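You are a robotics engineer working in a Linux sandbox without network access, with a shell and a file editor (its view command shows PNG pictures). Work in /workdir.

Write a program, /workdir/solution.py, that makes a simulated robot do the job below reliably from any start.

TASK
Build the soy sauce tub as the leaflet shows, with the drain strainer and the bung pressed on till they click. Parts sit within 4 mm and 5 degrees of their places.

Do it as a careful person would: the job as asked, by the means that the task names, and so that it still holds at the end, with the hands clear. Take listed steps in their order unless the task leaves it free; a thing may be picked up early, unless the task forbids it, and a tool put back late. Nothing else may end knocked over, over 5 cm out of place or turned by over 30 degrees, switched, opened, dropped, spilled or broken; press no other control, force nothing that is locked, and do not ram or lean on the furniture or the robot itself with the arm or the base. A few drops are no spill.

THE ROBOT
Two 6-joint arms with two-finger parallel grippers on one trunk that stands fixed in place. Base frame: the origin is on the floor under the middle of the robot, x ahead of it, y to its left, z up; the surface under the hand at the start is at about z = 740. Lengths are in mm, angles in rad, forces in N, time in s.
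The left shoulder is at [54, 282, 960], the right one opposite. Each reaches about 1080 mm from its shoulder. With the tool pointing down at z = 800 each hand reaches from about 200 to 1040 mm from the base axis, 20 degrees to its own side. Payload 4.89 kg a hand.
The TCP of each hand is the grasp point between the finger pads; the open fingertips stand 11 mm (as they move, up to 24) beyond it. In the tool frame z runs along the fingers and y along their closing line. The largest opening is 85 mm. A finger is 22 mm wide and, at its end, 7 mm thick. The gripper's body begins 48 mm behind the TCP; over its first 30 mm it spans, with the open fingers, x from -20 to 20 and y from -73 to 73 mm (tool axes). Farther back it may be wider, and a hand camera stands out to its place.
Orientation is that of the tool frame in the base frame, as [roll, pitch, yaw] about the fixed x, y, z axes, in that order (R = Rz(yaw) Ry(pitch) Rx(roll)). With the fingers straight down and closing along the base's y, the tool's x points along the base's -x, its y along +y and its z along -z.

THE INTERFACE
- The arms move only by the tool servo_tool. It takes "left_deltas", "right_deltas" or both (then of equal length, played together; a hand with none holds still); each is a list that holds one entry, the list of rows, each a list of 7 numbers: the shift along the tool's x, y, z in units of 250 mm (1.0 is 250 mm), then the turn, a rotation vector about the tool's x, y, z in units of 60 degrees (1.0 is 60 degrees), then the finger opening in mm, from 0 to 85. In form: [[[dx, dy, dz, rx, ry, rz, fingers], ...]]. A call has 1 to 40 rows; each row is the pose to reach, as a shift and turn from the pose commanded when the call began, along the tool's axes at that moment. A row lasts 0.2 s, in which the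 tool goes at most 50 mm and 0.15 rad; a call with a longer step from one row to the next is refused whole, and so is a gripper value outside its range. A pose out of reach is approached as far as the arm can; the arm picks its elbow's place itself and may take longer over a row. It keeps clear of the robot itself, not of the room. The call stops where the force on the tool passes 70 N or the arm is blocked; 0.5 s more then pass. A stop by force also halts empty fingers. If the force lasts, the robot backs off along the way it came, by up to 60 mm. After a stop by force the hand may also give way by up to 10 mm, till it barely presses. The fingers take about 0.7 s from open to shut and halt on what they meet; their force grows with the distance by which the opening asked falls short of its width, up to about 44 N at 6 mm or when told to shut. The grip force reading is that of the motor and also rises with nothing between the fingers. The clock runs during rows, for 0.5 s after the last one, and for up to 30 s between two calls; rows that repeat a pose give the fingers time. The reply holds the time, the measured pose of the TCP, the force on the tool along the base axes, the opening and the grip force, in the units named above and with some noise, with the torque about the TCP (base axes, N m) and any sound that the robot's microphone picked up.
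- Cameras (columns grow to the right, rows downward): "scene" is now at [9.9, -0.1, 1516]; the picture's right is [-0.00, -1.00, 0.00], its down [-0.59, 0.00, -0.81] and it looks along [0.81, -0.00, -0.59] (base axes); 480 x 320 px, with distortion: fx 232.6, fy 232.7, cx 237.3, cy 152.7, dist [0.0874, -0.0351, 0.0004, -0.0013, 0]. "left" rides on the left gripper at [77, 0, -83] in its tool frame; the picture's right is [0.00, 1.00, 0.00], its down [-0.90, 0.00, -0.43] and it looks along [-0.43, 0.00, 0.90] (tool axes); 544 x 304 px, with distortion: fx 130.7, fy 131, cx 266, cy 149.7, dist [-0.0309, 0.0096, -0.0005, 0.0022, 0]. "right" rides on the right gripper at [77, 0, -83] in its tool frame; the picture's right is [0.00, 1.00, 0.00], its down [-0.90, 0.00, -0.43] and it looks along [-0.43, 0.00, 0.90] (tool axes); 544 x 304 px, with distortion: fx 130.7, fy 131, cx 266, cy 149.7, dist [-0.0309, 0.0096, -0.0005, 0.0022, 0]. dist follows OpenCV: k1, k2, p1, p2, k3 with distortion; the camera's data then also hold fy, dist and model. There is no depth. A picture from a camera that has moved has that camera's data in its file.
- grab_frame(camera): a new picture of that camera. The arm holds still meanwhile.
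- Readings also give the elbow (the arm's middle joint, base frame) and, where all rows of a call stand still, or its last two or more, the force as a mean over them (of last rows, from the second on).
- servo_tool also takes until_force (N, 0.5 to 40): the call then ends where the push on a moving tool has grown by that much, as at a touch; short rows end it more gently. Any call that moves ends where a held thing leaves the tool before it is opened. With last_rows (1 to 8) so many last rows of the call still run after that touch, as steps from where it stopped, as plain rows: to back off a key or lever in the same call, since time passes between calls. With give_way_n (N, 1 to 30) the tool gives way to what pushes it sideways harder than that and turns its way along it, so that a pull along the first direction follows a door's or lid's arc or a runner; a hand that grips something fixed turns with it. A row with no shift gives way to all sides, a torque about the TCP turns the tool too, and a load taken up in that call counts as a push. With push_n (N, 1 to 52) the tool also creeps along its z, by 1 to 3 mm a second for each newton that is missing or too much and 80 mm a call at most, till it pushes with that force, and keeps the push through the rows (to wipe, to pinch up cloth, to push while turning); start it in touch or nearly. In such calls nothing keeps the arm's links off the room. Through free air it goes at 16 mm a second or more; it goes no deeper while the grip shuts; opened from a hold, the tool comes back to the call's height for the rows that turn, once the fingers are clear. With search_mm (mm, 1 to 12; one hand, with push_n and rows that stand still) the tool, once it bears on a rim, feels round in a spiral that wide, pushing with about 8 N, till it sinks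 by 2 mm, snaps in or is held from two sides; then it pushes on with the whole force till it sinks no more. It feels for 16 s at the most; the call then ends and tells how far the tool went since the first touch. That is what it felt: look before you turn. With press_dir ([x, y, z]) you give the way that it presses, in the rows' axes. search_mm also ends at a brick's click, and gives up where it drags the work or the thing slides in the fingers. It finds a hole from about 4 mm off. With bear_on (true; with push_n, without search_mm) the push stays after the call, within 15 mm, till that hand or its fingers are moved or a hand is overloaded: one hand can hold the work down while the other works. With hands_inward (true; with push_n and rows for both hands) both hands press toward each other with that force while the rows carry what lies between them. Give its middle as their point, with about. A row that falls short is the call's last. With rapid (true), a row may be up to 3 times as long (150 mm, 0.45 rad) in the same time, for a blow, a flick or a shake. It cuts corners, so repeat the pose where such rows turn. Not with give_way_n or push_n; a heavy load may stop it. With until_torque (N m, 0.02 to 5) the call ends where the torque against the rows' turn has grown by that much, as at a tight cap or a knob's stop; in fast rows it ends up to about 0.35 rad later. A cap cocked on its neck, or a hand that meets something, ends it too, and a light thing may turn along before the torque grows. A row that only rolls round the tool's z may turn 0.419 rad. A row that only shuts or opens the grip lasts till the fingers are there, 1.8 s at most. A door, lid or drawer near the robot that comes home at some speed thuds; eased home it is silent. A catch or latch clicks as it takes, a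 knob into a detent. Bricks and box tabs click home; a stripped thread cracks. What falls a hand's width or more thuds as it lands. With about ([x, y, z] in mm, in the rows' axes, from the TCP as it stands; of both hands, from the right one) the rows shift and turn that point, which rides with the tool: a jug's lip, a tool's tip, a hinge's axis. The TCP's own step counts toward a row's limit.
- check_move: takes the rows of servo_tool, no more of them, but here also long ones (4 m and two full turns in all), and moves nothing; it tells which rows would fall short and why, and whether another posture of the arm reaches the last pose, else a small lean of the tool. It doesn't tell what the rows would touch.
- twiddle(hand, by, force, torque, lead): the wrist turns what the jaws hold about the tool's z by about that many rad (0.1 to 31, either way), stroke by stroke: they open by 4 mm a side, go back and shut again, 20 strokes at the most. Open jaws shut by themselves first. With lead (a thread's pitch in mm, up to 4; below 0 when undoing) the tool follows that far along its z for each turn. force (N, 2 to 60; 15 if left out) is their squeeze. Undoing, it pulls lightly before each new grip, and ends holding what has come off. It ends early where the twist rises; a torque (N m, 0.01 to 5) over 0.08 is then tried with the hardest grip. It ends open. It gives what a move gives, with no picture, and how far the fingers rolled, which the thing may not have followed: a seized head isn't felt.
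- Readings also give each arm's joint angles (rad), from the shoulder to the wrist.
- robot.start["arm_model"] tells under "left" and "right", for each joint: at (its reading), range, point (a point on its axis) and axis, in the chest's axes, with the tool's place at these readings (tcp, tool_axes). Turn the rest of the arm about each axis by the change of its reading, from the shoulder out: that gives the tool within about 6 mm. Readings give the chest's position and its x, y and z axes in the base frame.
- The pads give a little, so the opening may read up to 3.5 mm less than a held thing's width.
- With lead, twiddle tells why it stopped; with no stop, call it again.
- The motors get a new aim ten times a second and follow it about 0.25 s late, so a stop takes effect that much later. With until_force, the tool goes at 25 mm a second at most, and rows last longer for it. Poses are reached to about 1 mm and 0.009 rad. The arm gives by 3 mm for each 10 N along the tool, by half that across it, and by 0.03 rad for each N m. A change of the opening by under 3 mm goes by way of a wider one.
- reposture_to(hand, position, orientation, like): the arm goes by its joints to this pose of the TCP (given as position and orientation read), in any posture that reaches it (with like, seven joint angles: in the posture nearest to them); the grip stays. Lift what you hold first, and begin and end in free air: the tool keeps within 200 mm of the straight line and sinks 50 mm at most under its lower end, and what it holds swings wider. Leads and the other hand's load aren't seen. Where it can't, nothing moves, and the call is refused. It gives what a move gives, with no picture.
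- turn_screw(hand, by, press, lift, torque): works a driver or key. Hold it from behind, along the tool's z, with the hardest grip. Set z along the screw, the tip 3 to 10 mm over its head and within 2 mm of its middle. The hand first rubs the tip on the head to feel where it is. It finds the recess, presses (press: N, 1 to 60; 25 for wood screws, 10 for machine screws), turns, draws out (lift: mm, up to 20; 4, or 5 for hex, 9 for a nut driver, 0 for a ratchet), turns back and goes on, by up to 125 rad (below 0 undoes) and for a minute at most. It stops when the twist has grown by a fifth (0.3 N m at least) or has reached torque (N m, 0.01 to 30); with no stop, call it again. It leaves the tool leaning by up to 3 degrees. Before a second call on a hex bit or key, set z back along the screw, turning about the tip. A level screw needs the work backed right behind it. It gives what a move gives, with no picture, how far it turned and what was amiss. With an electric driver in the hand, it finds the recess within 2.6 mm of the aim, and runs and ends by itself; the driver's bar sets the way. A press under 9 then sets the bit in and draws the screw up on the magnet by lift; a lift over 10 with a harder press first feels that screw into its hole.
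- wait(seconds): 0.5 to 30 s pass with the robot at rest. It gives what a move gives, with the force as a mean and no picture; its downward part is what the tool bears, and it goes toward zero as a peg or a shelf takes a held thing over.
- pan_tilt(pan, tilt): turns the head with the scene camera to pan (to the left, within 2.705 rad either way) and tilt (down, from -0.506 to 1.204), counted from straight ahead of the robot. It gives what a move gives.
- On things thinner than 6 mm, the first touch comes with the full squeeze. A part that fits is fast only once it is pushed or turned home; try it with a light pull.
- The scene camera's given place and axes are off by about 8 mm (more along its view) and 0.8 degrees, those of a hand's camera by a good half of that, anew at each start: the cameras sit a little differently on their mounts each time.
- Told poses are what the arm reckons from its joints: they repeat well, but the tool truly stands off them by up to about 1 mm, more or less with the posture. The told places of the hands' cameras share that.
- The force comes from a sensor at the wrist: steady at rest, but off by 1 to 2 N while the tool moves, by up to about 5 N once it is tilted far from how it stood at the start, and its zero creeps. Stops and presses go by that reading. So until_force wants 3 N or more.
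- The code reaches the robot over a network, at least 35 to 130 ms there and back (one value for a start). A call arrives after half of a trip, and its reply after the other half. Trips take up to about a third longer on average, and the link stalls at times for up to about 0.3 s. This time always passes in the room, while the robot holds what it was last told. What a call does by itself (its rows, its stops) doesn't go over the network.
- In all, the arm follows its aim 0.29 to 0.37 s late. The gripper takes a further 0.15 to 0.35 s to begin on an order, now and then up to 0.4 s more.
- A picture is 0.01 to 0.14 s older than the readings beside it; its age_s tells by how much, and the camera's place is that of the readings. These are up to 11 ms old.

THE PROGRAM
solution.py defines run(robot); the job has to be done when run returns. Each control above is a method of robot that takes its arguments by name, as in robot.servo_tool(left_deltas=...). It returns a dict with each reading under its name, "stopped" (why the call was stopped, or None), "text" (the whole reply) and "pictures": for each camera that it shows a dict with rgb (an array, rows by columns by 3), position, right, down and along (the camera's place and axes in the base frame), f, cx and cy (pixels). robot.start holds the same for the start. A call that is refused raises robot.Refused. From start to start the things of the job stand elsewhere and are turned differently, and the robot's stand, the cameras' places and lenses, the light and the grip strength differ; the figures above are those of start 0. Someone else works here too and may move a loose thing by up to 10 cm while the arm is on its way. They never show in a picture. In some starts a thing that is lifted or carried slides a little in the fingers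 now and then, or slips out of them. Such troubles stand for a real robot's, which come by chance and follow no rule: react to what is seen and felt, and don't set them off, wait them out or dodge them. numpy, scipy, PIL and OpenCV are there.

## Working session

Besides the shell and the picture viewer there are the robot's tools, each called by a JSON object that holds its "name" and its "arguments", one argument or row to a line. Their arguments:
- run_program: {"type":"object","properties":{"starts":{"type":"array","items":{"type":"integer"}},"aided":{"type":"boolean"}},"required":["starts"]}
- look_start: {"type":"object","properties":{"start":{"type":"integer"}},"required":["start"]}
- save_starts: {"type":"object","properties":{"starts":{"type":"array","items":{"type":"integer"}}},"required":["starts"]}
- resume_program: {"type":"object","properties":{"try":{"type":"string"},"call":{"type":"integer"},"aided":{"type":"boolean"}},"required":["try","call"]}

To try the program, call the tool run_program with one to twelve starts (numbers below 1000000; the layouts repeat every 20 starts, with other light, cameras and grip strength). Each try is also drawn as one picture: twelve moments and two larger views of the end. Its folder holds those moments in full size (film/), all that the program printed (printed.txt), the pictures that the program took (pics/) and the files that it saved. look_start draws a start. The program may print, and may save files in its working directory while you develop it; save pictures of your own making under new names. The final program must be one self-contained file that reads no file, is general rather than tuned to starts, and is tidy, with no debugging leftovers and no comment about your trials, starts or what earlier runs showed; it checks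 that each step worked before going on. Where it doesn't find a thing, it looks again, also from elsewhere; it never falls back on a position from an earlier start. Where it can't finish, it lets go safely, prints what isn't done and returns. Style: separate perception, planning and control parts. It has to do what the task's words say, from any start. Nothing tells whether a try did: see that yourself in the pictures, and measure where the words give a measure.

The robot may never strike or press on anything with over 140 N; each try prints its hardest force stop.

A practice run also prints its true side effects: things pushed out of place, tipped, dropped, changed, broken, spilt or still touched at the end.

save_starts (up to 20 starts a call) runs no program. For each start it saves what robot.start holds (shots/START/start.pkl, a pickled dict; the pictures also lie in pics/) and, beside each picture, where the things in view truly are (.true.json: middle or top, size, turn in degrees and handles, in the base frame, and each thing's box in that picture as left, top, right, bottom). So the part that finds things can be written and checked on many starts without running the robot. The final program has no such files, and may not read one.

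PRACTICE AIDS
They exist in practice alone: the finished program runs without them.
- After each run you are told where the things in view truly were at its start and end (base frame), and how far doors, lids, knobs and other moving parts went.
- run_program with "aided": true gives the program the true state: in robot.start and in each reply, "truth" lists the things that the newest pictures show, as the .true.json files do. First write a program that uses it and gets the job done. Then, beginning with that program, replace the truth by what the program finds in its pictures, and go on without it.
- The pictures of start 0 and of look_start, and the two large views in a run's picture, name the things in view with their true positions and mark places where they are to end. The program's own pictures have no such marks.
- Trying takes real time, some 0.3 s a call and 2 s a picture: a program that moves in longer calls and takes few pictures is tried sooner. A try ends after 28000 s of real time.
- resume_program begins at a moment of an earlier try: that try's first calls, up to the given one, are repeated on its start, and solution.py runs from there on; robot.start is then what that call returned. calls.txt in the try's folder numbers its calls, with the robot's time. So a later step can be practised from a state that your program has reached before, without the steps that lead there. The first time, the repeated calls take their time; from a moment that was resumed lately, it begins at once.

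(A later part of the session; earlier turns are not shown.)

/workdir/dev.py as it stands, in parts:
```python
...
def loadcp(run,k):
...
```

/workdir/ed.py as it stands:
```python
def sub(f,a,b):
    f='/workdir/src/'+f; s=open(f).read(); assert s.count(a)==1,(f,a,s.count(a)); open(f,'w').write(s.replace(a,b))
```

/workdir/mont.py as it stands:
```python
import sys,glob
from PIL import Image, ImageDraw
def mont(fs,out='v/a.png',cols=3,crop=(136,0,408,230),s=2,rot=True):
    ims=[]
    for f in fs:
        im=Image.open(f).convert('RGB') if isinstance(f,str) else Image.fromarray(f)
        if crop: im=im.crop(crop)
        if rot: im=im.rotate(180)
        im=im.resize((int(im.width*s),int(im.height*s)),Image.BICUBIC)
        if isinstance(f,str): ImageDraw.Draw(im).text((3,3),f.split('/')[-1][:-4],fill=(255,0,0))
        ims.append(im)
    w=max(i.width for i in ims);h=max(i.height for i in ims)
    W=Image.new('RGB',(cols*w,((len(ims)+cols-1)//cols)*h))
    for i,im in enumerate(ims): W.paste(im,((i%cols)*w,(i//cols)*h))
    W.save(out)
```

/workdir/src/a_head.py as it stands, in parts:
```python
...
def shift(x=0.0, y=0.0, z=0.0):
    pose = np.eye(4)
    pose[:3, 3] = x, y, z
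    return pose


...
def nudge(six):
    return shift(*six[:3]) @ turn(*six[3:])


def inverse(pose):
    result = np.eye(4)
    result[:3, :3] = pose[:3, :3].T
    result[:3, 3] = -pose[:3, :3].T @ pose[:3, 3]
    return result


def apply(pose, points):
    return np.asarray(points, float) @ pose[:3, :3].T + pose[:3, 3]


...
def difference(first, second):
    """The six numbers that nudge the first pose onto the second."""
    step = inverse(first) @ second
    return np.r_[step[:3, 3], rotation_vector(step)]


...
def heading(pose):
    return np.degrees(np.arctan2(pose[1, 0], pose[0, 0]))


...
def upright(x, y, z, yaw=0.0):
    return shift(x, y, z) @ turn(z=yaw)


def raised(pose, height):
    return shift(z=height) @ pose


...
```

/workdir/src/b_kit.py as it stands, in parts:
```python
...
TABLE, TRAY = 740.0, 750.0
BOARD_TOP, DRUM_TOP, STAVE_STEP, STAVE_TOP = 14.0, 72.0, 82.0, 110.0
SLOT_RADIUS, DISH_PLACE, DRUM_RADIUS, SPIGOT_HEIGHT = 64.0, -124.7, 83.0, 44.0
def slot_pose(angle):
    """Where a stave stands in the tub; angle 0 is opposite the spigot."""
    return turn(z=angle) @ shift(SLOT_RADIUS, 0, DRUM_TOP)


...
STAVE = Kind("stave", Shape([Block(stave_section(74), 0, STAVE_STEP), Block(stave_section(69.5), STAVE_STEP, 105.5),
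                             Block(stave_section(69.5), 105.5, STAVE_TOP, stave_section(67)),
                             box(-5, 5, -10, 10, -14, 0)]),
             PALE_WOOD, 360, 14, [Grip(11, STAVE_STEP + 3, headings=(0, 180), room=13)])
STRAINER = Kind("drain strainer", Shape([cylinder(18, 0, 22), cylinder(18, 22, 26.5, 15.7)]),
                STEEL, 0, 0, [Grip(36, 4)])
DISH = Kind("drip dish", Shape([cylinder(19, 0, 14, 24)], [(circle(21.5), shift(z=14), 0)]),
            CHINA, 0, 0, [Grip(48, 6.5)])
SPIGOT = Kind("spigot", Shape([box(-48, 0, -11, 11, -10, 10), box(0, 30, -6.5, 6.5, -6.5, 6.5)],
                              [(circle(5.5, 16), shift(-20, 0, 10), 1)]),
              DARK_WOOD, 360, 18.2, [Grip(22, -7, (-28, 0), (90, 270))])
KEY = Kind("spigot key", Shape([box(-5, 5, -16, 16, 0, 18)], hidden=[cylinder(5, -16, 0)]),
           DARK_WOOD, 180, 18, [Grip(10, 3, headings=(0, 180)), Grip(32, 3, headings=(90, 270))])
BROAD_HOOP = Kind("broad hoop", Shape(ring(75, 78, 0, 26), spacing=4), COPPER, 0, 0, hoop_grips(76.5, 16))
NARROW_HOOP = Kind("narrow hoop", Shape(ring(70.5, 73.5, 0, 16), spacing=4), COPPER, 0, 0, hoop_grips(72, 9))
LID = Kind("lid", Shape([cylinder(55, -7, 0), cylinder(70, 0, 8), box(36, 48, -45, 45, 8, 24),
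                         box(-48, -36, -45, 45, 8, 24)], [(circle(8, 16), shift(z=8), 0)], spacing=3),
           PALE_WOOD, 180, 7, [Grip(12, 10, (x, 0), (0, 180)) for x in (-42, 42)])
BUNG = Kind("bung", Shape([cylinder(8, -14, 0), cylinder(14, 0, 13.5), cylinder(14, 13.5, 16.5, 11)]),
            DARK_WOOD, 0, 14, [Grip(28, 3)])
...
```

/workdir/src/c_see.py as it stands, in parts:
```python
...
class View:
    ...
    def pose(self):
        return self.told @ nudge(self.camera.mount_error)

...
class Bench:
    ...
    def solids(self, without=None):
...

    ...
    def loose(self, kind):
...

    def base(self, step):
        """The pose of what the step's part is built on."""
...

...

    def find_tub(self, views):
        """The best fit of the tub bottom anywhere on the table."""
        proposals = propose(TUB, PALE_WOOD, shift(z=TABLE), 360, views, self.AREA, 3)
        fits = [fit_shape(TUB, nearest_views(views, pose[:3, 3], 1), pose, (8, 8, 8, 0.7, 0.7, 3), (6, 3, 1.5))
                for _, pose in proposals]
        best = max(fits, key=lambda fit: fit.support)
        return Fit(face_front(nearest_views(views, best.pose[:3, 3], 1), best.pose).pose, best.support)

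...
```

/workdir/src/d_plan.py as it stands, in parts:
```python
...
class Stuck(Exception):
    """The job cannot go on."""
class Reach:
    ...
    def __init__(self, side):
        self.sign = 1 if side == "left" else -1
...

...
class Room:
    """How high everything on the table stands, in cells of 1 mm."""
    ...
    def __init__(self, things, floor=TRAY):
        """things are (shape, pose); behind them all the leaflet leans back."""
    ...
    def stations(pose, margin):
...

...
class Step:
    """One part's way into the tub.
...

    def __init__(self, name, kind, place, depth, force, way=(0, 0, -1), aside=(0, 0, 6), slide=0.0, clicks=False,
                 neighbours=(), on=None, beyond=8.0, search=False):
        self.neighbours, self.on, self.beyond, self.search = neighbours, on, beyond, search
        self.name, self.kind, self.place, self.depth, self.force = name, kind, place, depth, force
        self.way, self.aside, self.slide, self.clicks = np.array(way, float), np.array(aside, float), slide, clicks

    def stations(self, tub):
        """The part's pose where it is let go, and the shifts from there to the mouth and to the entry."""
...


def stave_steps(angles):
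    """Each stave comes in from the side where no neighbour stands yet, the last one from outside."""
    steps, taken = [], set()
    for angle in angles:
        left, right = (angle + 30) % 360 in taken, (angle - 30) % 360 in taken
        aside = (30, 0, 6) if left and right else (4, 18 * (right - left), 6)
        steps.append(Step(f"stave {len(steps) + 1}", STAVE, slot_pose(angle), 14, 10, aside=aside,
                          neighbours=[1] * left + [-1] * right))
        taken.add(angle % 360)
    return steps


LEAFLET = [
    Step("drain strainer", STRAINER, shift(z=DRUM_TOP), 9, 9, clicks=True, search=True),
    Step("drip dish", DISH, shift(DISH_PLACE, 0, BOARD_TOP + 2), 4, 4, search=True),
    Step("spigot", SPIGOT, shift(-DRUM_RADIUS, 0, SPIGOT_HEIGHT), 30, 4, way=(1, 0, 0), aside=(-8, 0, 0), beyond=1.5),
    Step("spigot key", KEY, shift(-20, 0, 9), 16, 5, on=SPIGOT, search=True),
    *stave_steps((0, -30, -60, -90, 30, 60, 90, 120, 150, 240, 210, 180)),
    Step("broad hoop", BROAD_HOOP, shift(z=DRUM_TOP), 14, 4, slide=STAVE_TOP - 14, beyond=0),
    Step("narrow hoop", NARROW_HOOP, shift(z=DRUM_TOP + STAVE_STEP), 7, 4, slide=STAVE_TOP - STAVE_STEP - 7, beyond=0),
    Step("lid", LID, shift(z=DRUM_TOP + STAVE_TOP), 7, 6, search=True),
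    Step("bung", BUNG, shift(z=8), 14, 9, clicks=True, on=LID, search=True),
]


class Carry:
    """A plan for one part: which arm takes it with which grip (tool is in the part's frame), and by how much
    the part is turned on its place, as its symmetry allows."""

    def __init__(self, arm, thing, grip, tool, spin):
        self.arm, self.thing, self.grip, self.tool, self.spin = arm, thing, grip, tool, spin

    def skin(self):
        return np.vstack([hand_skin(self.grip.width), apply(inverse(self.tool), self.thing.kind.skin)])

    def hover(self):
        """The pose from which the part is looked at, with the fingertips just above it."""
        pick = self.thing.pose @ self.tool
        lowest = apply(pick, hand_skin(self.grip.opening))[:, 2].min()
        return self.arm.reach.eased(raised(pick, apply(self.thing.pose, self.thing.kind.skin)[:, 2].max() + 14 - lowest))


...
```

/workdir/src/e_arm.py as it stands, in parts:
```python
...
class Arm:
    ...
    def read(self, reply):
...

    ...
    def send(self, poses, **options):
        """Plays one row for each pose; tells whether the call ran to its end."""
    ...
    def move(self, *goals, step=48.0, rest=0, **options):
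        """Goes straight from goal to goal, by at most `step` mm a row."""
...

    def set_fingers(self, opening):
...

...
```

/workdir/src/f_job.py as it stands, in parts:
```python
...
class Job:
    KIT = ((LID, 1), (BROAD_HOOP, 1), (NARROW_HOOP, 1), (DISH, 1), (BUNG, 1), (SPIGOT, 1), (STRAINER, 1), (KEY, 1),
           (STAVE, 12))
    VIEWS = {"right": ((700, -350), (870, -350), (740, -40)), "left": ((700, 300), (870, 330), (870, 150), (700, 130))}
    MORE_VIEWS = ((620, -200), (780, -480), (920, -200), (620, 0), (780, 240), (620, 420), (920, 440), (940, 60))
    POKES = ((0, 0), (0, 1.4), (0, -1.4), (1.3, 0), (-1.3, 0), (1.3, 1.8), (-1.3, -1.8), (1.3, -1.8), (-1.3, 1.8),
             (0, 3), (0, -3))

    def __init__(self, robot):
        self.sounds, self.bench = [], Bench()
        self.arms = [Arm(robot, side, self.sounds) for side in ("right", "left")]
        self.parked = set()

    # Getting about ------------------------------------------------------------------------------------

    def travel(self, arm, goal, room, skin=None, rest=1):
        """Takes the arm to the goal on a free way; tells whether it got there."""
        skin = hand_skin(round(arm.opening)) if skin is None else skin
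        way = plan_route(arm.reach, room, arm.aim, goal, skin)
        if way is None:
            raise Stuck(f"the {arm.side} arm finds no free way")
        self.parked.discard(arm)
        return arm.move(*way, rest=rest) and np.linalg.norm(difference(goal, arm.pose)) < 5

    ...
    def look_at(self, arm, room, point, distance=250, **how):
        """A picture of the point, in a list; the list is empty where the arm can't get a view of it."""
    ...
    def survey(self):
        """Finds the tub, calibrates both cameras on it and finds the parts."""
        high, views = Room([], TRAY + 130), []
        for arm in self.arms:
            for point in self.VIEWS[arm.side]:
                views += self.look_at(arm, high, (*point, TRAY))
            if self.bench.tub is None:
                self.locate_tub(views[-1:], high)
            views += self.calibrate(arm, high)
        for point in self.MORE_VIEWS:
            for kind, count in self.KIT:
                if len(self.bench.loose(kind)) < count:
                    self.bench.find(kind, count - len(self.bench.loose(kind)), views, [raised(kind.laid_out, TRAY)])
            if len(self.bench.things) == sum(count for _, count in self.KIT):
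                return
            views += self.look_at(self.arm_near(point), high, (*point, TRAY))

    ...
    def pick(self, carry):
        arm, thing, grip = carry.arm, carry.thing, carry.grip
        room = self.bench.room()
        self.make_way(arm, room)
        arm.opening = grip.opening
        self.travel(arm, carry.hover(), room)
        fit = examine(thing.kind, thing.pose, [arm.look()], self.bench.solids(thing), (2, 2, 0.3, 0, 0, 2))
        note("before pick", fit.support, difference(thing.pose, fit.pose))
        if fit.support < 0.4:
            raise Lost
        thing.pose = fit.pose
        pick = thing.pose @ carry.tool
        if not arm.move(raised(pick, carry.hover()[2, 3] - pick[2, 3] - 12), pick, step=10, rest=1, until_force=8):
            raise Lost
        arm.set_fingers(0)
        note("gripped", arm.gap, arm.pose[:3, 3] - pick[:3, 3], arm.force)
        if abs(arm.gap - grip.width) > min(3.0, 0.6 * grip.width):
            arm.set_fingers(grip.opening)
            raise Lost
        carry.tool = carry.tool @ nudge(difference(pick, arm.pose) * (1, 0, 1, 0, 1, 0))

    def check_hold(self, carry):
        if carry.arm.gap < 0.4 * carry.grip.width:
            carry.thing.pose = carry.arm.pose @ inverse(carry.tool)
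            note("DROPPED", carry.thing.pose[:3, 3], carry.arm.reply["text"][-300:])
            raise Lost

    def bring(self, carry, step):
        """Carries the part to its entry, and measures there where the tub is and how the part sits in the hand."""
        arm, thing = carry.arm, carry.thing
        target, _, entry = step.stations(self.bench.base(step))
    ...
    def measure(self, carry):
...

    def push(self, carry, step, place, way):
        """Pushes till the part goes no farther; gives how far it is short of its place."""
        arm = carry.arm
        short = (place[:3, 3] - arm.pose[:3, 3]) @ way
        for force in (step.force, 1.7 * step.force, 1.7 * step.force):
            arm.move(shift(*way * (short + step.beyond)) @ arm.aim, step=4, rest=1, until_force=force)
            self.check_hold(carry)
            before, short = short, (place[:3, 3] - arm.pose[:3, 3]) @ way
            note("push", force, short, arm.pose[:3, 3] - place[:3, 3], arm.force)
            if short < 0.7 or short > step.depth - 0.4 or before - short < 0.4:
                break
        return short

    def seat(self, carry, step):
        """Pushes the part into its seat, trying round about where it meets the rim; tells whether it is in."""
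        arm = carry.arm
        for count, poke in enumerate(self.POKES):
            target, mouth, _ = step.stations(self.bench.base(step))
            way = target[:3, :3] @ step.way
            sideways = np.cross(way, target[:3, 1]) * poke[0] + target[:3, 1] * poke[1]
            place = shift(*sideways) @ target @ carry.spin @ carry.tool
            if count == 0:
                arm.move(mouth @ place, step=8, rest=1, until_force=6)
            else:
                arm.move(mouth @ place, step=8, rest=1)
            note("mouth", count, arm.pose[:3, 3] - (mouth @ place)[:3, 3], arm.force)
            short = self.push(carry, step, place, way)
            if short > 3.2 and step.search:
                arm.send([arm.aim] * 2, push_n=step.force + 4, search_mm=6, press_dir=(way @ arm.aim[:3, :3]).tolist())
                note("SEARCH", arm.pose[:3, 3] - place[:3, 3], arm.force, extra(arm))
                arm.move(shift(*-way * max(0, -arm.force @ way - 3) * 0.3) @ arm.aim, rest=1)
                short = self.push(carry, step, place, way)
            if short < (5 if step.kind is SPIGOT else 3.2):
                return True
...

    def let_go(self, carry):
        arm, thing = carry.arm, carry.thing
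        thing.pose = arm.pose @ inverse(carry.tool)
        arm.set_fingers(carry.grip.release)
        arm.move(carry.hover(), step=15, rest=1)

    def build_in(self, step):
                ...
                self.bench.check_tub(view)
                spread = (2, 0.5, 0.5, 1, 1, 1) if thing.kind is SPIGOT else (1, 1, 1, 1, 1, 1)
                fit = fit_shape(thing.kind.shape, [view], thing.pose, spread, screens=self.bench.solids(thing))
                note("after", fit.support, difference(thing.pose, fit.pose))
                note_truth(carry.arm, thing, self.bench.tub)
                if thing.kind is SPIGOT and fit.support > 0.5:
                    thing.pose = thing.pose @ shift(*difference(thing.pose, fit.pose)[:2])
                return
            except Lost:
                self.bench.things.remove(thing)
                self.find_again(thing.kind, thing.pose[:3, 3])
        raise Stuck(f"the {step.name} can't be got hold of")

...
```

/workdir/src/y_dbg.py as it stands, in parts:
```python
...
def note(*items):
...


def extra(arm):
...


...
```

```bash
cd /workdir
cat dev.py; ls runs/016_start12 | head -80 | tr '\n' ' '; cat shots/2/pics/000_scene.true.json | head -c 2500
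```

```text
import pickle,glob,sys,os
from PIL import Image
from mont import mont
for f in sorted(glob.glob('/workdir/src/[a-y]_*.py')): exec(compile(open(f).read(),f,'exec'))
np.set_printoptions(precision=2,suppress=True,linewidth=170)
MOUNT=np.eye(4); MOUNT[:3,:3]=Rotation.from_matrix(np.array([[0,1,0],[-.903,0,-.4297],[-.4297,0,.903]]).T).as_matrix(); MOUNT[:3,3]=77,0,-83
H2={'right':np.array([1.057, -3.512, 3.21, 0.57*.573, -0.018*.573, -0.492*.573]),'left':np.array([3.736, 2.914, 5.36, 0.144*.573, -0.248*.573, -0.478*.573])}
def cam(m):
    c=Camera(); c.mount_error=m; return c
def V2(n,run='runs/006_start2'):
    p=pickle.load(open(f'{run}/{n}.pkl','rb'))
    side=p.get('side') or ('left' if n.split('_')[0] in('lid','bung','dish','stave') else 'right')
    v=View(p,np.eye(4),p.get('gap',85),cam(H2[side])); v.tool=v.told@inverse(MOUNT); return v
def overlay(view,items,s=5,size=None,name='',reach=1.5,cen=None,gamma=.7,screens=()):
    E=[(Edges(view,sh,po,reach,screens),po) for sh,po in items]
    uv=np.concatenate([view.project(apply(po,e.points)) for e,po in E])
    if not len(uv): uv=np.concatenate([view.project(apply(po,sh.points)) for sh,po in items])
    c=(uv.min(0)+uv.max(0))/2 if cen is None else view.project(np.array(cen,float))
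    if s is None: s=min(np.array(size)/(np.ptp(uv,axis=0)+14))
    size=size or (400,400)
    M=np.array([[-s,0,s*c[0]+size[0]/2],[0,-s,s*c[1]+size[1]/2]])
    im=cv2.warpAffine(view.rgb,M,size,flags=cv2.INTER_CUBIC)
    im=np.ascontiguousarray((255*np.clip(im,0,1)**gamma).astype(np.uint8))
    for e,po in E:
        if not len(e.points): continue
        m=e.misses(inverse(view.pose)@po)
        for q,ok in zip(view.project(apply(po,e.points))@M[:,:2].T+M[:,2],(np.abs(m)<.7)&(e.strength>.05)):
            cv2.circle(im,(int(q[0]*16),int(q[1]*16)),14,(0,255,255) if ok else (255,0,255),-1,cv2.LINE_AA,4)
    cv2.putText(im,name,(3,12),0,.45,(255,0,0),1)
    return im
def show(ims,cols=4,out='v/a.png'): mont(ims,out=out,cols=cols,crop=None,s=1,rot=False)
def fitdims(make,views,x0,spread,reaches=(2.5,2,1.5,1.5,1.2)):
    """make(x)->(shape,pose); linearised by re-matching nearest points"""
    x=np.array(x0,float); spread=np.array(spread,float)
    for reach in reaches:
        sh,po=make(x); E=[Edges(v,sh,po,reach) for v in views]; W=apply(po,sh.points)
        D=[]
        for k in range(len(x)):
            s2,p2=make(x+1e-4*np.eye(len(x))[k]); W2=apply(p2,s2.points)
            from scipy.spatial import cKDTree
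            d,j=cKDTree(W2).query(W); D.append((W2[j]-W)/1e-4*(d<1e-2)[:,None])
        D=np.array(D); xl=x.copy()
        def res(y):
            Wy=W+np.tensordot(y-xl,D,1)
            return np.concatenate([np.sum((e.view.project(Wy[e.index])-e.found)*e.across,1) for e in E])
        x,cov=solve(res,x,spread,np.concatenate([e.weight for e in E]),.5*reach,np.array(x0,float))
    return x,np.sqrt(np.diag(cov))
import json,time
def startviews(st):
    d=pickle.load(open(f'shots/{st}/start.pkl','rb')); out=[]
    for s in ('left','right'):
        v=View(d['pictures'][s],np.eye(4),85,Camera()); v.tool=v.told@inverse(MOUNT); out.append(v)
    return out
def truetub(st):
    t=json.load(open(f'shots/{st%20}/pics/000_scene.true.json'))['things'][0]
    return upright(*t['centre'][:2],740,t['yaw']+90)@shift(36)
def loadview(f,m):
    p=pickle.load(open(f,'rb')); return View(p,p['tool'],p['gap'],m)
def survey(st):
    r=f'runs/011_start{st}'; S=[];C=[]; tubs=[]
    for side in ('right','left'):
        m=Camera(); c=[loadview(f,m) for f in sorted(glob.glob(f'{r}/{side}_c*.pkl'))]; tubs.append(calibrate(c,truetub(st)).pose)
        C+=c; S+=[loadview(f,m) for f in sorted(glob.glob(f'{r}/{side}_s*.pkl'))]
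    return S,C,tubs
def RV(run,n):
    p=pickle.load(open(f'/workdir/runs/{run}/v{n}.pkl','rb')); c=Camera(); c.__dict__.update(p['camera']); return View(p,p['tool'],p['gap'],c)
def raw(view,cen,s=4,size=(400,400),name='',gamma=.7):
    c=view.project(np.array(cen,float)); M=np.array([[-s,0,s*c[0]+size[0]/2],[0,-s,s*c[1]+size[1]/2]])
    im=np.ascontiguousarray((255*np.clip(cv2.warpAffine(view.rgb,M,size,flags=cv2.INTER_CUBIC),0,1)**gamma).astype(np.uint8)); cv2.putText(im,name,(3,12),0,.45,(255,0,0),1); return im
note=lambda *a:None
def fitdims(make,views,x0,spread,reaches=(3,2.5,2,1.5,1.5,1.2),poses=None):
    """make(x)->(shape,pose); poses: optional per-view frame"""
    from scipy.spatial import cKDTree
    x0=np.array(x0,float); x=x0.copy(); spread=np.array(spread,float); poses=poses or [np.eye(4)]*len(views)
    for reach in reaches:
        sh,po=make(x); E=[Edges(v,sh,P@po,reach) for v,P in zip(views,poses)]; W=apply(po,sh.points); D=[]
        for k in range(len(x)):
            s2,p2=make(x+1e-4*np.eye(len(x))[k]); W2=apply(p2,s2.points)
            d,j=cKDTree(W2).query(W); D.append((W2[j]-W)/1e-4*(d<1e-2)[:,None])
        D=np.array(D); xl=x.copy()
        def res(y):
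            Wy=W+np.tensordot(y+x0-xl,D,1)
            return np.concatenate([np.sum((e.view.project(apply(P,Wy[e.index]))-e.found)*e.across,1) for e,P in zip(E,poses)])
        x=x0+solve(res,x-x0,spread,np.concatenate([e.weight for e in E]),.5*reach)
    return x,np.mean(np.abs(res(x-x0))<.5)
def calviews(run):
    out=[];P=[]
    for ns in ((3,4,5,6),(11,12,13,14)):
        c=Camera(); V=[RV(run,n) for n in ns]
        for v in V: v.camera=c
        f=calibrate(V,truetub(int(run.split('start')[1]))); out+=V; P+=[f.pose]*4
    return out,P
KINDS={s.kind.name:s.kind for s in LEAFLET}
def loadcp(run,k):
    st=pickle.load(open(f'/workdir/runs/{run}/cp{k}.pkl','rb')); b=Bench(); b.tub=st['tub']
    for n,r in st['things']:
        b.things.append(Thing(KINDS[n],None)); vars(b.things[-1]).update(r)
    class A: pass
    arms=[]
    for side,(aim,op,cam,pk) in zip(('right','left'),st['arms']):
        a=A(); a.side=side; a.aim=aim; a.opening=op; a.reach=Reach(side); a.camera=Camera(); vars(a.camera).update(cam); arms.append(a)
    return b,arms
def truth(run,n):
    t=pickle.load(open(f'/workdir/runs/{run}/v{n}.pkl','rb'))['truth']; return t['things'] if isinstance(t,dict) else t
calls.txt cp0.pkl cp1.pkl cp10.pkl cp2.pkl cp3.pkl cp4.pkl cp5.pkl cp6.pkl cp7.pkl cp8.pkl cp9.pkl film film.png log.txt pics printed.txt solution.py v0.pkl v1.pkl v10.pkl v11.pkl v12.pkl v13.pkl v14.pkl v15.pkl v16.pkl v17.pkl v18.pkl v19.pkl v2.pkl v20.pkl v21.pkl v22.pkl v23.pkl v24.pkl v25.pkl v26.pkl v27.pkl v28.pkl v29.pkl v3.pkl v30.pkl v31.pkl v32.pkl v33.pkl v34.pkl v35.pkl v36.pkl v37.pkl v38.pkl v39.pkl v4.pkl v40.pkl v41.pkl v42.pkl v43.pkl v44.pkl v45.pkl v46.pkl v47.pkl v48.pkl v49.pkl v5.pkl v50.pkl v51.pkl v52.pkl v53.pkl v54.pkl v55.pkl v56.pkl v57.pkl v58.pkl v59.pkl v6.pkl v60.pkl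 v61.pkl v62.pkl v63.pkl v64.pkl {"time_s": 0.0, "things": [{"name": "tub bottom", "centre": [824.0, -30.0, 780.0], "size": [176.0, 248.0, 81.0], "yaw": -95.0, "tilt": 0, "foot_top_z": [740.0, 821.0], "box": [215, 147, 253, 192]}, {"name": "stave", "centre": [820.0, 355.0, 812.0], "size": [37.0, 16.0, 124.0], "yaw": -90.0, "tilt": 0, "foot_top_z": [750.0, 874.0], "box": [145, 155, 159, 174]}, {"name": "stave", "centre": [820.0, 307.0, 812.0], "size": [37.0, 16.0, 124.0], "yaw": -90.0, "tilt": 0, "foot_top_z": [750.0, 874.0], "box": [156, 154, 169, 174]}, {"name": "stave", "centre": [820.0, 259.0, 812.0], "size": [37.0, 16.0, 124.0], "yaw": -90.0, "tilt": 0, "foot_top_z": [750.0, 874.0], "box": [167, 154, 179, 173]}, {"name": "stave", "centre": [820.0, 211.0, 812.0], "size": [37.0, 16.0, 124.0], "yaw": -90.0, "tilt": 0, "foot_top_z": [750.0, 874.0], "box": [178, 154, 189, 173]}, {"name": "stave", "centre": [820.0, 163.0, 812.0], "size": [37.0, 16.0, 124.0], "yaw": -90.0, "tilt": 0, "foot_top_z": [750.0, 874.0], "box": [189, 154, 199, 173]}, {"name": "stave", "centre": [820.0, 115.0, 812.0], "size": [37.0, 16.0, 124.0], "yaw": -90.0, "tilt": 0, "foot_top_z": [750.0, 874.0], "box": [199, 154, 209, 172]}, {"name": "stave", "centre": [915.0, 355.0, 812.0], "size": [37.0, 16.0, 124.0], "yaw": -90.0, "tilt": 0, "foot_top_z": [750.0, 874.0], "box": [150, 143, 162, 162]}, {"name": "stave", "centre": [915.0, 307.0, 812.0], "size": [37.0, 16.0, 124.0], "yaw": -90.0, "tilt": 0, "foot_top_z": [750.0, 874.0], "box": [161, 142, 171, 161]}, {"name": "stave", "centre": [915.0, 259.0, 812.0], "size": [37.0, 16.0, 124.0], "yaw": -90.0, "tilt": 0, "foot_top_z": [750.0, 874.0], "box": [171, 142, 181, 161]}, {"name": "stave", "centre": [915.0, 211.0, 812.0], "size": [37.0, 16.0, 124.0], "yaw":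 -90.0, "tilt": 0, "foot_top_z": [750.0, 874.0], "box": [181, 142, 191, 160]}, {"name": "stave", "centre": [915.0, 163.0, 812.0], "size": [37.0, 16.0, 124.0], "yaw": -90.0, "tilt": 0, "foot_top_z": [750.0, 874.0], "box": [191, 141, 200, 160]}, {"name": "stave", "centre": [915.0, 115.0, 812.0], "size": [37.0, 16.0, 124.0], "yaw": -90.0, "tilt": 0, "foot_top_z": [750.0, 874.0], "box": [201, 141, 210, 159]}, {"name": "broad hoop", "centre": [871.0, -263.0, 763.0], "size": [156.0, 156.0, 26.0], "yaw": -90.0, "tilt": 0, "foot_top_z": [750.0, 776.0], "box": [265, 150, 297, 174]}, {"name": "narrow hoop", "centre": [701.0, -263.0, 758.0], "size": [147.0, 147.0, 16.0], "yaw": -90.0, "tilt": 0, "foot_top_z": [750.0, 766.0], "box": 
```

```bash
cd /workdir; cat > /tmp/p.py <<'E'
import sys; sys.path.insert(0,'/workdir')
from ed import sub
sub('f_job.py','''    POKES = ((0, 0), (0, 1.4), (0, -1.4), (1.3, 0), (-1.3, 0), (1.3, 1.8), (-1.3, -1.8), (1.3, -1.8), (-1.3, 1.8),
             (0, 3), (0, -3))
''','')
s=open('/workdir/src/f_job.py').read()
a=s.index('    def push(self'); b=s.index('    def let_go')
s=s[:a]+'''    def push(self, carry, step, place, way):
        """Pushes till the part goes no farther; gives how far it is short of its place."""
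        arm = carry.arm
        short = (place[:3, 3] - arm.pose[:3, 3]) @ way
        for count, force in enumerate(step.forces + step.forces[-1:]):
            arm.move(shift(*way * (short + step.beyond)) @ arm.aim, step=4, rest=1, until_force=force)
            self.check_hold(carry)
            before, short = short, (place[:3, 3] - arm.pose[:3, 3]) @ way
            note("push", force, short, arm.pose[:3, 3] - place[:3, 3], arm.force)
            if short < 0.7 or count + 1 >= len(step.forces) and (before - short < 0.4 or short > step.depth - 2):
                break
        return short

    def seat(self, carry, step):
        """Pushes the part into its seat, feeling round where it meets the rim; tells whether it is in."""
        arm = carry.arm
        for count in range(4):
            target, mouth, _ = step.stations(self.bench.base(step))
            way, place = target[:3, :3] @ step.way, target @ carry.spin @ carry.tool
            arm.move(mouth @ place, step=8, rest=1, until_force=6)
            note("mouth", count, arm.pose[:3, 3] - (mouth @ place)[:3, 3], arm.force)
            short = self.push(carry, step, place, way)
            if short > step.slack and step.feel:
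                arm.send([arm.aim] * 2, push_n=step.feel, search_mm=4, press_dir=(way @ arm.aim[:3, :3]).tolist())
                note("SEARCH", arm.pose[:3, 3] - place[:3, 3], arm.force, extra(arm))
                short = self.push(carry, step, place, way)
            if short <= step.slack:
                return True
            arm.move(shift(*way * (short - step.depth - 9)) @ arm.aim, step=8, rest=1)
            self.measure(carry)
        return False

'''+s[b:]
open('/workdir/src/f_job.py','w').write(s)
sub('f_job.py','''(2, 2, 0.3, 0, 0, 2))
        note("before''','''(2, 2, 0.3, 0, 0, 2 * (thing.kind is not STAVE)))
        note("before''')
sub('f_job.py','''        carry.tool = carry.tool @ nudge(difference(pick, arm.pose) * (1, 0, 1, 0, 1, 0))
''','''        carry.tool = carry.tool @ nudge(difference(pick, arm.pose) * (1, 0, 1, 0, 1, 0))
        before = arm.force
        note("  torque", np.array(arm.reply[arm.side + "_wrist_torque"]) * 100)
        free = arm.move(raised(arm.aim, 19), step=5, rest=1, until_force=4)
        note("lifted", free, arm.pose[2, 3] - pick[2, 3], arm.force, np.array(arm.reply[arm.side + "_wrist_torque"]) * 100)
        self.check_hold(carry)
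        if not free:
            arm.move(raised(arm.aim, pick[2, 3] - arm.pose[2, 3]), step=5, rest=1, until_force=8)
            arm.set_fingers(grip.opening)
            raise Lost
''')
sub('f_job.py','''    def travel(self, arm, goal, room, skin=None, rest=1):
        """Takes the arm to the goal on a free way; tells whether it got there."""
''','''    def travel(self, arm, goal, room, skin=None, rest=1):
        """Takes the arm to the goal on a free way, more slowly with a load; tells whether it got there."""
        step = 48 if skin is None else 32
''')
sub('f_job.py','arm.move(*way, rest=rest) and','arm.move(*way, step=step, rest=rest) and')
sub('f_job.py','''            if len(self.bench.things) == sum(count for _, count in self.KIT):
                return
''','''            if len(self.bench.things) == sum(count for _, count in self.KIT):
                return self.bench.align_rack()
''')
sub('f_job.py','''            except Lost:
                self.bench.things.remove(thing)
''','''            except Lost:
                self.bench.things.remove(thing)
                drop_views(self, carry)
''')
sub('c_see.py','''    def find_tub(self, views):''','''    def align_rack(self):
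        """Turns the staves square to their rows, which tell the way of the sockets better than one stave does."""
        staves = self.loose(STAVE)
        steps = [apply(inverse(first.pose), second.pose[:3, 3]) for first in staves for second in staves]
        yaws = [heading(first.pose) - np.degrees(np.arctan2(step[0], step[1]))
                for (first, _), step in zip(itertools.product(staves, staves), steps) if step[1] > 90 and abs(step[0]) < 40]
        note("rack", np.median(yaws), np.array([heading(stave.pose) for stave in staves]))
        for stave in staves:
            stave.pose = upright(*stave.pose[:3, 3], np.median(yaws))

    def find_tub(self, views):''')
sub('d_plan.py','''    def __init__(self, name, kind, place, depth, force, way=(0, 0, -1), aside=(0, 0, 6), slide=0.0, clicks=False,
                 neighbours=(), on=None, beyond=8.0, search=False):
        self.neighbours, self.on, self.beyond, self.search = neighbours, on, beyond, search
        self.name, self.kind, self.place, self.depth, self.force = name, kind, place, depth, force
''','''    def __init__(self, name, kind, place, depth, forces, way=(0, 0, -1), aside=(0, 0, 6), slide=0.0, clicks=False,
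                 neighbours=(), on=None, beyond=8.0, feel=5, slack=3.2):
        self.neighbours, self.on, self.beyond, self.feel, self.slack = neighbours, on, beyond, feel, slack
        self.name, self.kind, self.place, self.depth, self.forces = name, kind, place, depth, forces
''')
sub('d_plan.py','slot_pose(angle), 14, 10, aside','slot_pose(angle), 14, (10, 16), aside')
s=open('/workdir/src/d_plan.py').read()
a=s.index('LEAFLET = ['); b=s.index('class Carry')
s=s[:a]+'''LEAFLET = [
    Step("drain strainer", STRAINER, shift(z=DRUM_TOP), 9, (9, 15), clicks=True),
    Step("drip dish", DISH, shift(DISH_PLACE, 0, BOARD_TOP + 2), 4, (4, 7), slack=2.6),
    Step("spigot", SPIGOT, shift(-DRUM_RADIUS, 0, SPIGOT_HEIGHT), 30, (3,), way=(1, 0, 0), aside=(-8, 0, 0), beyond=1.5,
         feel=3, slack=5.5),
    Step("spigot key", KEY, shift(-20, 0, 9), 16, (5, 8), on=SPIGOT, feel=3),
    *stave_steps((0, -30, -60, -90, 30, 60, 90, 120, 150, 240, 210, 180)),
    Step("broad hoop", BROAD_HOOP, shift(z=DRUM_TOP), 14, (4,), slide=STAVE_TOP - 14, beyond=0, feel=0),
    Step("narrow hoop", NARROW_HOOP, shift(z=DRUM_TOP + STAVE_STEP), 7, (4,), slide=STAVE_TOP - STAVE_STEP - 7, beyond=0,
         feel=0),
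    Step("lid", LID, shift(z=DRUM_TOP + STAVE_TOP), 7, (5, 8)),
    Step("bung", BUNG, shift(z=8), 14, (9, 15), clicks=True, on=LID),
]


'''+s[b:]
open('/workdir/src/d_plan.py','w').write(s)
open('/workdir/src/y_dbg.py','a').write('''

def drop_views(job, carry):
    if carry.arm.gap > 5 or carry.thing.kind is not STAVE:
        return
    x, y = carry.thing.pose[:2, 3]
    room = Room(job.bench.solids(), TRAY + 130)
    note("dropviews")
    for dx, dy in ((0, 0), (-90, -60), (-90, 70), (40, 70), (40, -70)):
        job.look_at(carry.arm, room, (x + dx, y + dy, TRAY), 230)
    note("  truth", [(t["name"], t["centre"], t["tilt"], t["yaw"]) for t in (lambda t: t["things"] if isinstance(t, dict) else t or [])(carry.arm.seen.get("truth")) if t["tilt"] > 3])
    raise Stuck("dropped")
''')
E
python /tmp/p.py && ./build.sh && cat sim.py fake.py | head -90 && /usr/bin/time -v python sim.py 3 2>&1 | egrep "Maximum res|User time|built|Stopped|Error|rack" 
```

```text
1452 solution.py
"""planning check with a kinematic robot and true positions"""
import os,sys,time,json; sys.path.insert(0,'/workdir'); from fake import Fake
exec(open('/workdir/solution.py').read()); exec(open('/workdir/x/lib.py').read()); os.makedirs('/tmp/f',exist_ok=True)
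LOG=[]
note=lambda *a:LOG.append(a); keep_view=checkpoint=note_truth=lambda *a:None; fit_shape=lambda s,v,p,*a,**k:Fit(p,1)
examine=lambda k,p,*a:Fit(p,1); examine_held=examine; Bench.check_tub=lambda *a:True; Arm.look=lambda s:None
_pc=plan_carry
def plan_carry(*a):
    global CUR,SLOW; t=time.time(); CUR=_pc(*a); SLOW=max(SLOW,time.time()-t); return CUR
_sf=Arm.set_fingers
def sf(s,o): _sf(s,o); s.gap=max(o,CUR.grip.width)
Arm.set_fingers=sf; Job.check_hold=lambda *a:None
_seat=Job.seat
def seat(s,c,st):
    r=_seat(s,c,st); c.arm.move(st.stations(s.bench.tub)[0]@c.spin@c.tool); return r
Job.seat=seat
for st in map(int,sys.argv[1:]):
    t=json.load(open(f'/workdir/shots/{st}/pics/000_scene.true.json'))['things'][0]
    tub,T=oracle(upright(*t['centre'][:2],740,t['yaw']+90)@shift(36))
    def survey(s): s.bench.tub,s.bench.things=tub,T
    Job.survey=survey; r=Fake(st); LOG.clear(); SLOW=0; t0=time.process_time(); run(r)
    print(st,tub[:2,3],t['yaw']+90,'sim %.0f cpu %.0f slowest %.1f'%(r.t,time.process_time()-t0,SLOW),' '.join('%s%.0f'%(l[2][0],l[4])+('(%d%d)'%(l[3][0]>860,round((l[3][1]-115)/48)) if 'stave' in l[1] else '') for l in LOG if l[0]=='=='))
"""kinematic stand-in for the robot: checks row limits and counts time"""
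import pickle,numpy as np
from scipy.spatial.transform import Rotation as Ro
class Fake:
    class Refused(Exception): pass
    def __init__(s,st):
        s.start=pickle.load(open(f'/workdir/shots/{st}/start.pkl','rb')); s.rep=dict(s.start); s.t=0
    def servo_tool(s,**k):
        for side in ('left','right'):
            if side+'_deltas' not in k: continue
            rows=np.array(k[side+'_deltas'][0]); assert 1<=len(rows)<=40
            P=np.vstack([np.zeros(3),rows[:,:3]*250]); Q=Ro.from_rotvec(np.vstack([np.zeros(3),rows[:,3:6]*np.pi/3]))
            assert np.linalg.norm(np.diff(P,axis=0),axis=1).max()<=50,'step'; assert (Q[:-1].inv()*Q[1:]).magnitude().max()<=.15,('turn',(Q[:-1].inv()*Q[1:]).magnitude().max())
            R=Ro.from_euler('xyz',s.rep[side+'_orientation']); s.rep[side+'_position']=list(s.rep[side+'_position']+R.apply(P[-1])); s.rep[side+'_orientation']=list((R*Q[-1]).as_euler('xyz'))
            s.rep[side+'_finger_gap']=rows[-1,6]
        s.t+=.2*len(rows)+.6; s.rep['time_s']=s.t; return dict(s.rep)
    def grab_frame(s,camera): return s.start
```

```bash
cd /workdir; python sim.py 3 2>&1 | tail -5; free -m
```

```text
The tub is built.
3 [840.56 -60.63] -9.0 sim 433 cpu 7 slowest 0.4 r0 l0 r0 r0 r35(00) r40(01) l45(02) l40(03) l30(11) l30(12) l35(13) l40(10) l5(14) l15(05) l10(04) l0(15) r0 r0 l25 l20
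               total        used        free      shared  buff/cache   available
Mem:            3984         347        3556          13         303        3637
Swap:              0           0           0
```

```bash
cd /workdir; cat > /tmp/t.py <<'E'
exec(open('/workdir/dev.py').read())
note=print
for r in ('016_start2','016_start12','016_start20'):
    b,a=loadcp(r,0); b.align_rack(); print([np.round(t.pose[:2,3],1) for t in b.loose(STAVE)][:12])
E
python /tmp/t.py
```

```text
rack -0.020270908436063044 [ 0.54 -0.19  0.27 -0.25 -0.47 -0.27  0.8   0.14 -0.02 -0.4   0.34 -0.2 ]
[array([913.1, 259. ]), array([818. , 115.6]), array([912.3, 115.3]), array([817.9, 211.1]), array([818. , 307.4]), array([912.9, 355.1]), array([913.3, 211.1]), array([817.9, 355.1]), array([817.8, 163.6]), array([817.9, 258.7]), array([913.1, 163.6]), array([913.1, 307.1])]
rack -0.22623116299690593 [-0.13  0.28  0.1  -0.2   0.57 -0.76  0.32 -0.92  0.89 -2.16 -0.52 -0.76]
[array([912.9, 257.5]), array([912.6, 209.7]), array([912.3, 161.7]), array([817.6, 114.3]), array([818.2, 354.1]), array([913.2, 354. ]), array([817.7, 258.2]), array([913.3, 305.8]), array([817.7, 210.4]), array([911.1, 114.5]), array([817.7, 306.3]), array([817.7, 162.2])]
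rack 0.005965732811184843 [-0.41  0.69 -0.85 -0.68  0.07 -0.86 -0.23  0.95  0.28 -2.39 -0.66 -0.35]
[array([911.9, 162.3]), array([911.4, 258.3]), array([910.5, 114.4]), array([815.8, 114.7]), array([910.8, 354.1]), array([817.2, 257.7]), array([816.8, 305.4]), array([912. , 210.2]), array([815.8, 163.2]), array([816.3, 210.1]), array([815.5, 353.9]), array([911.1, 306.1])]
```

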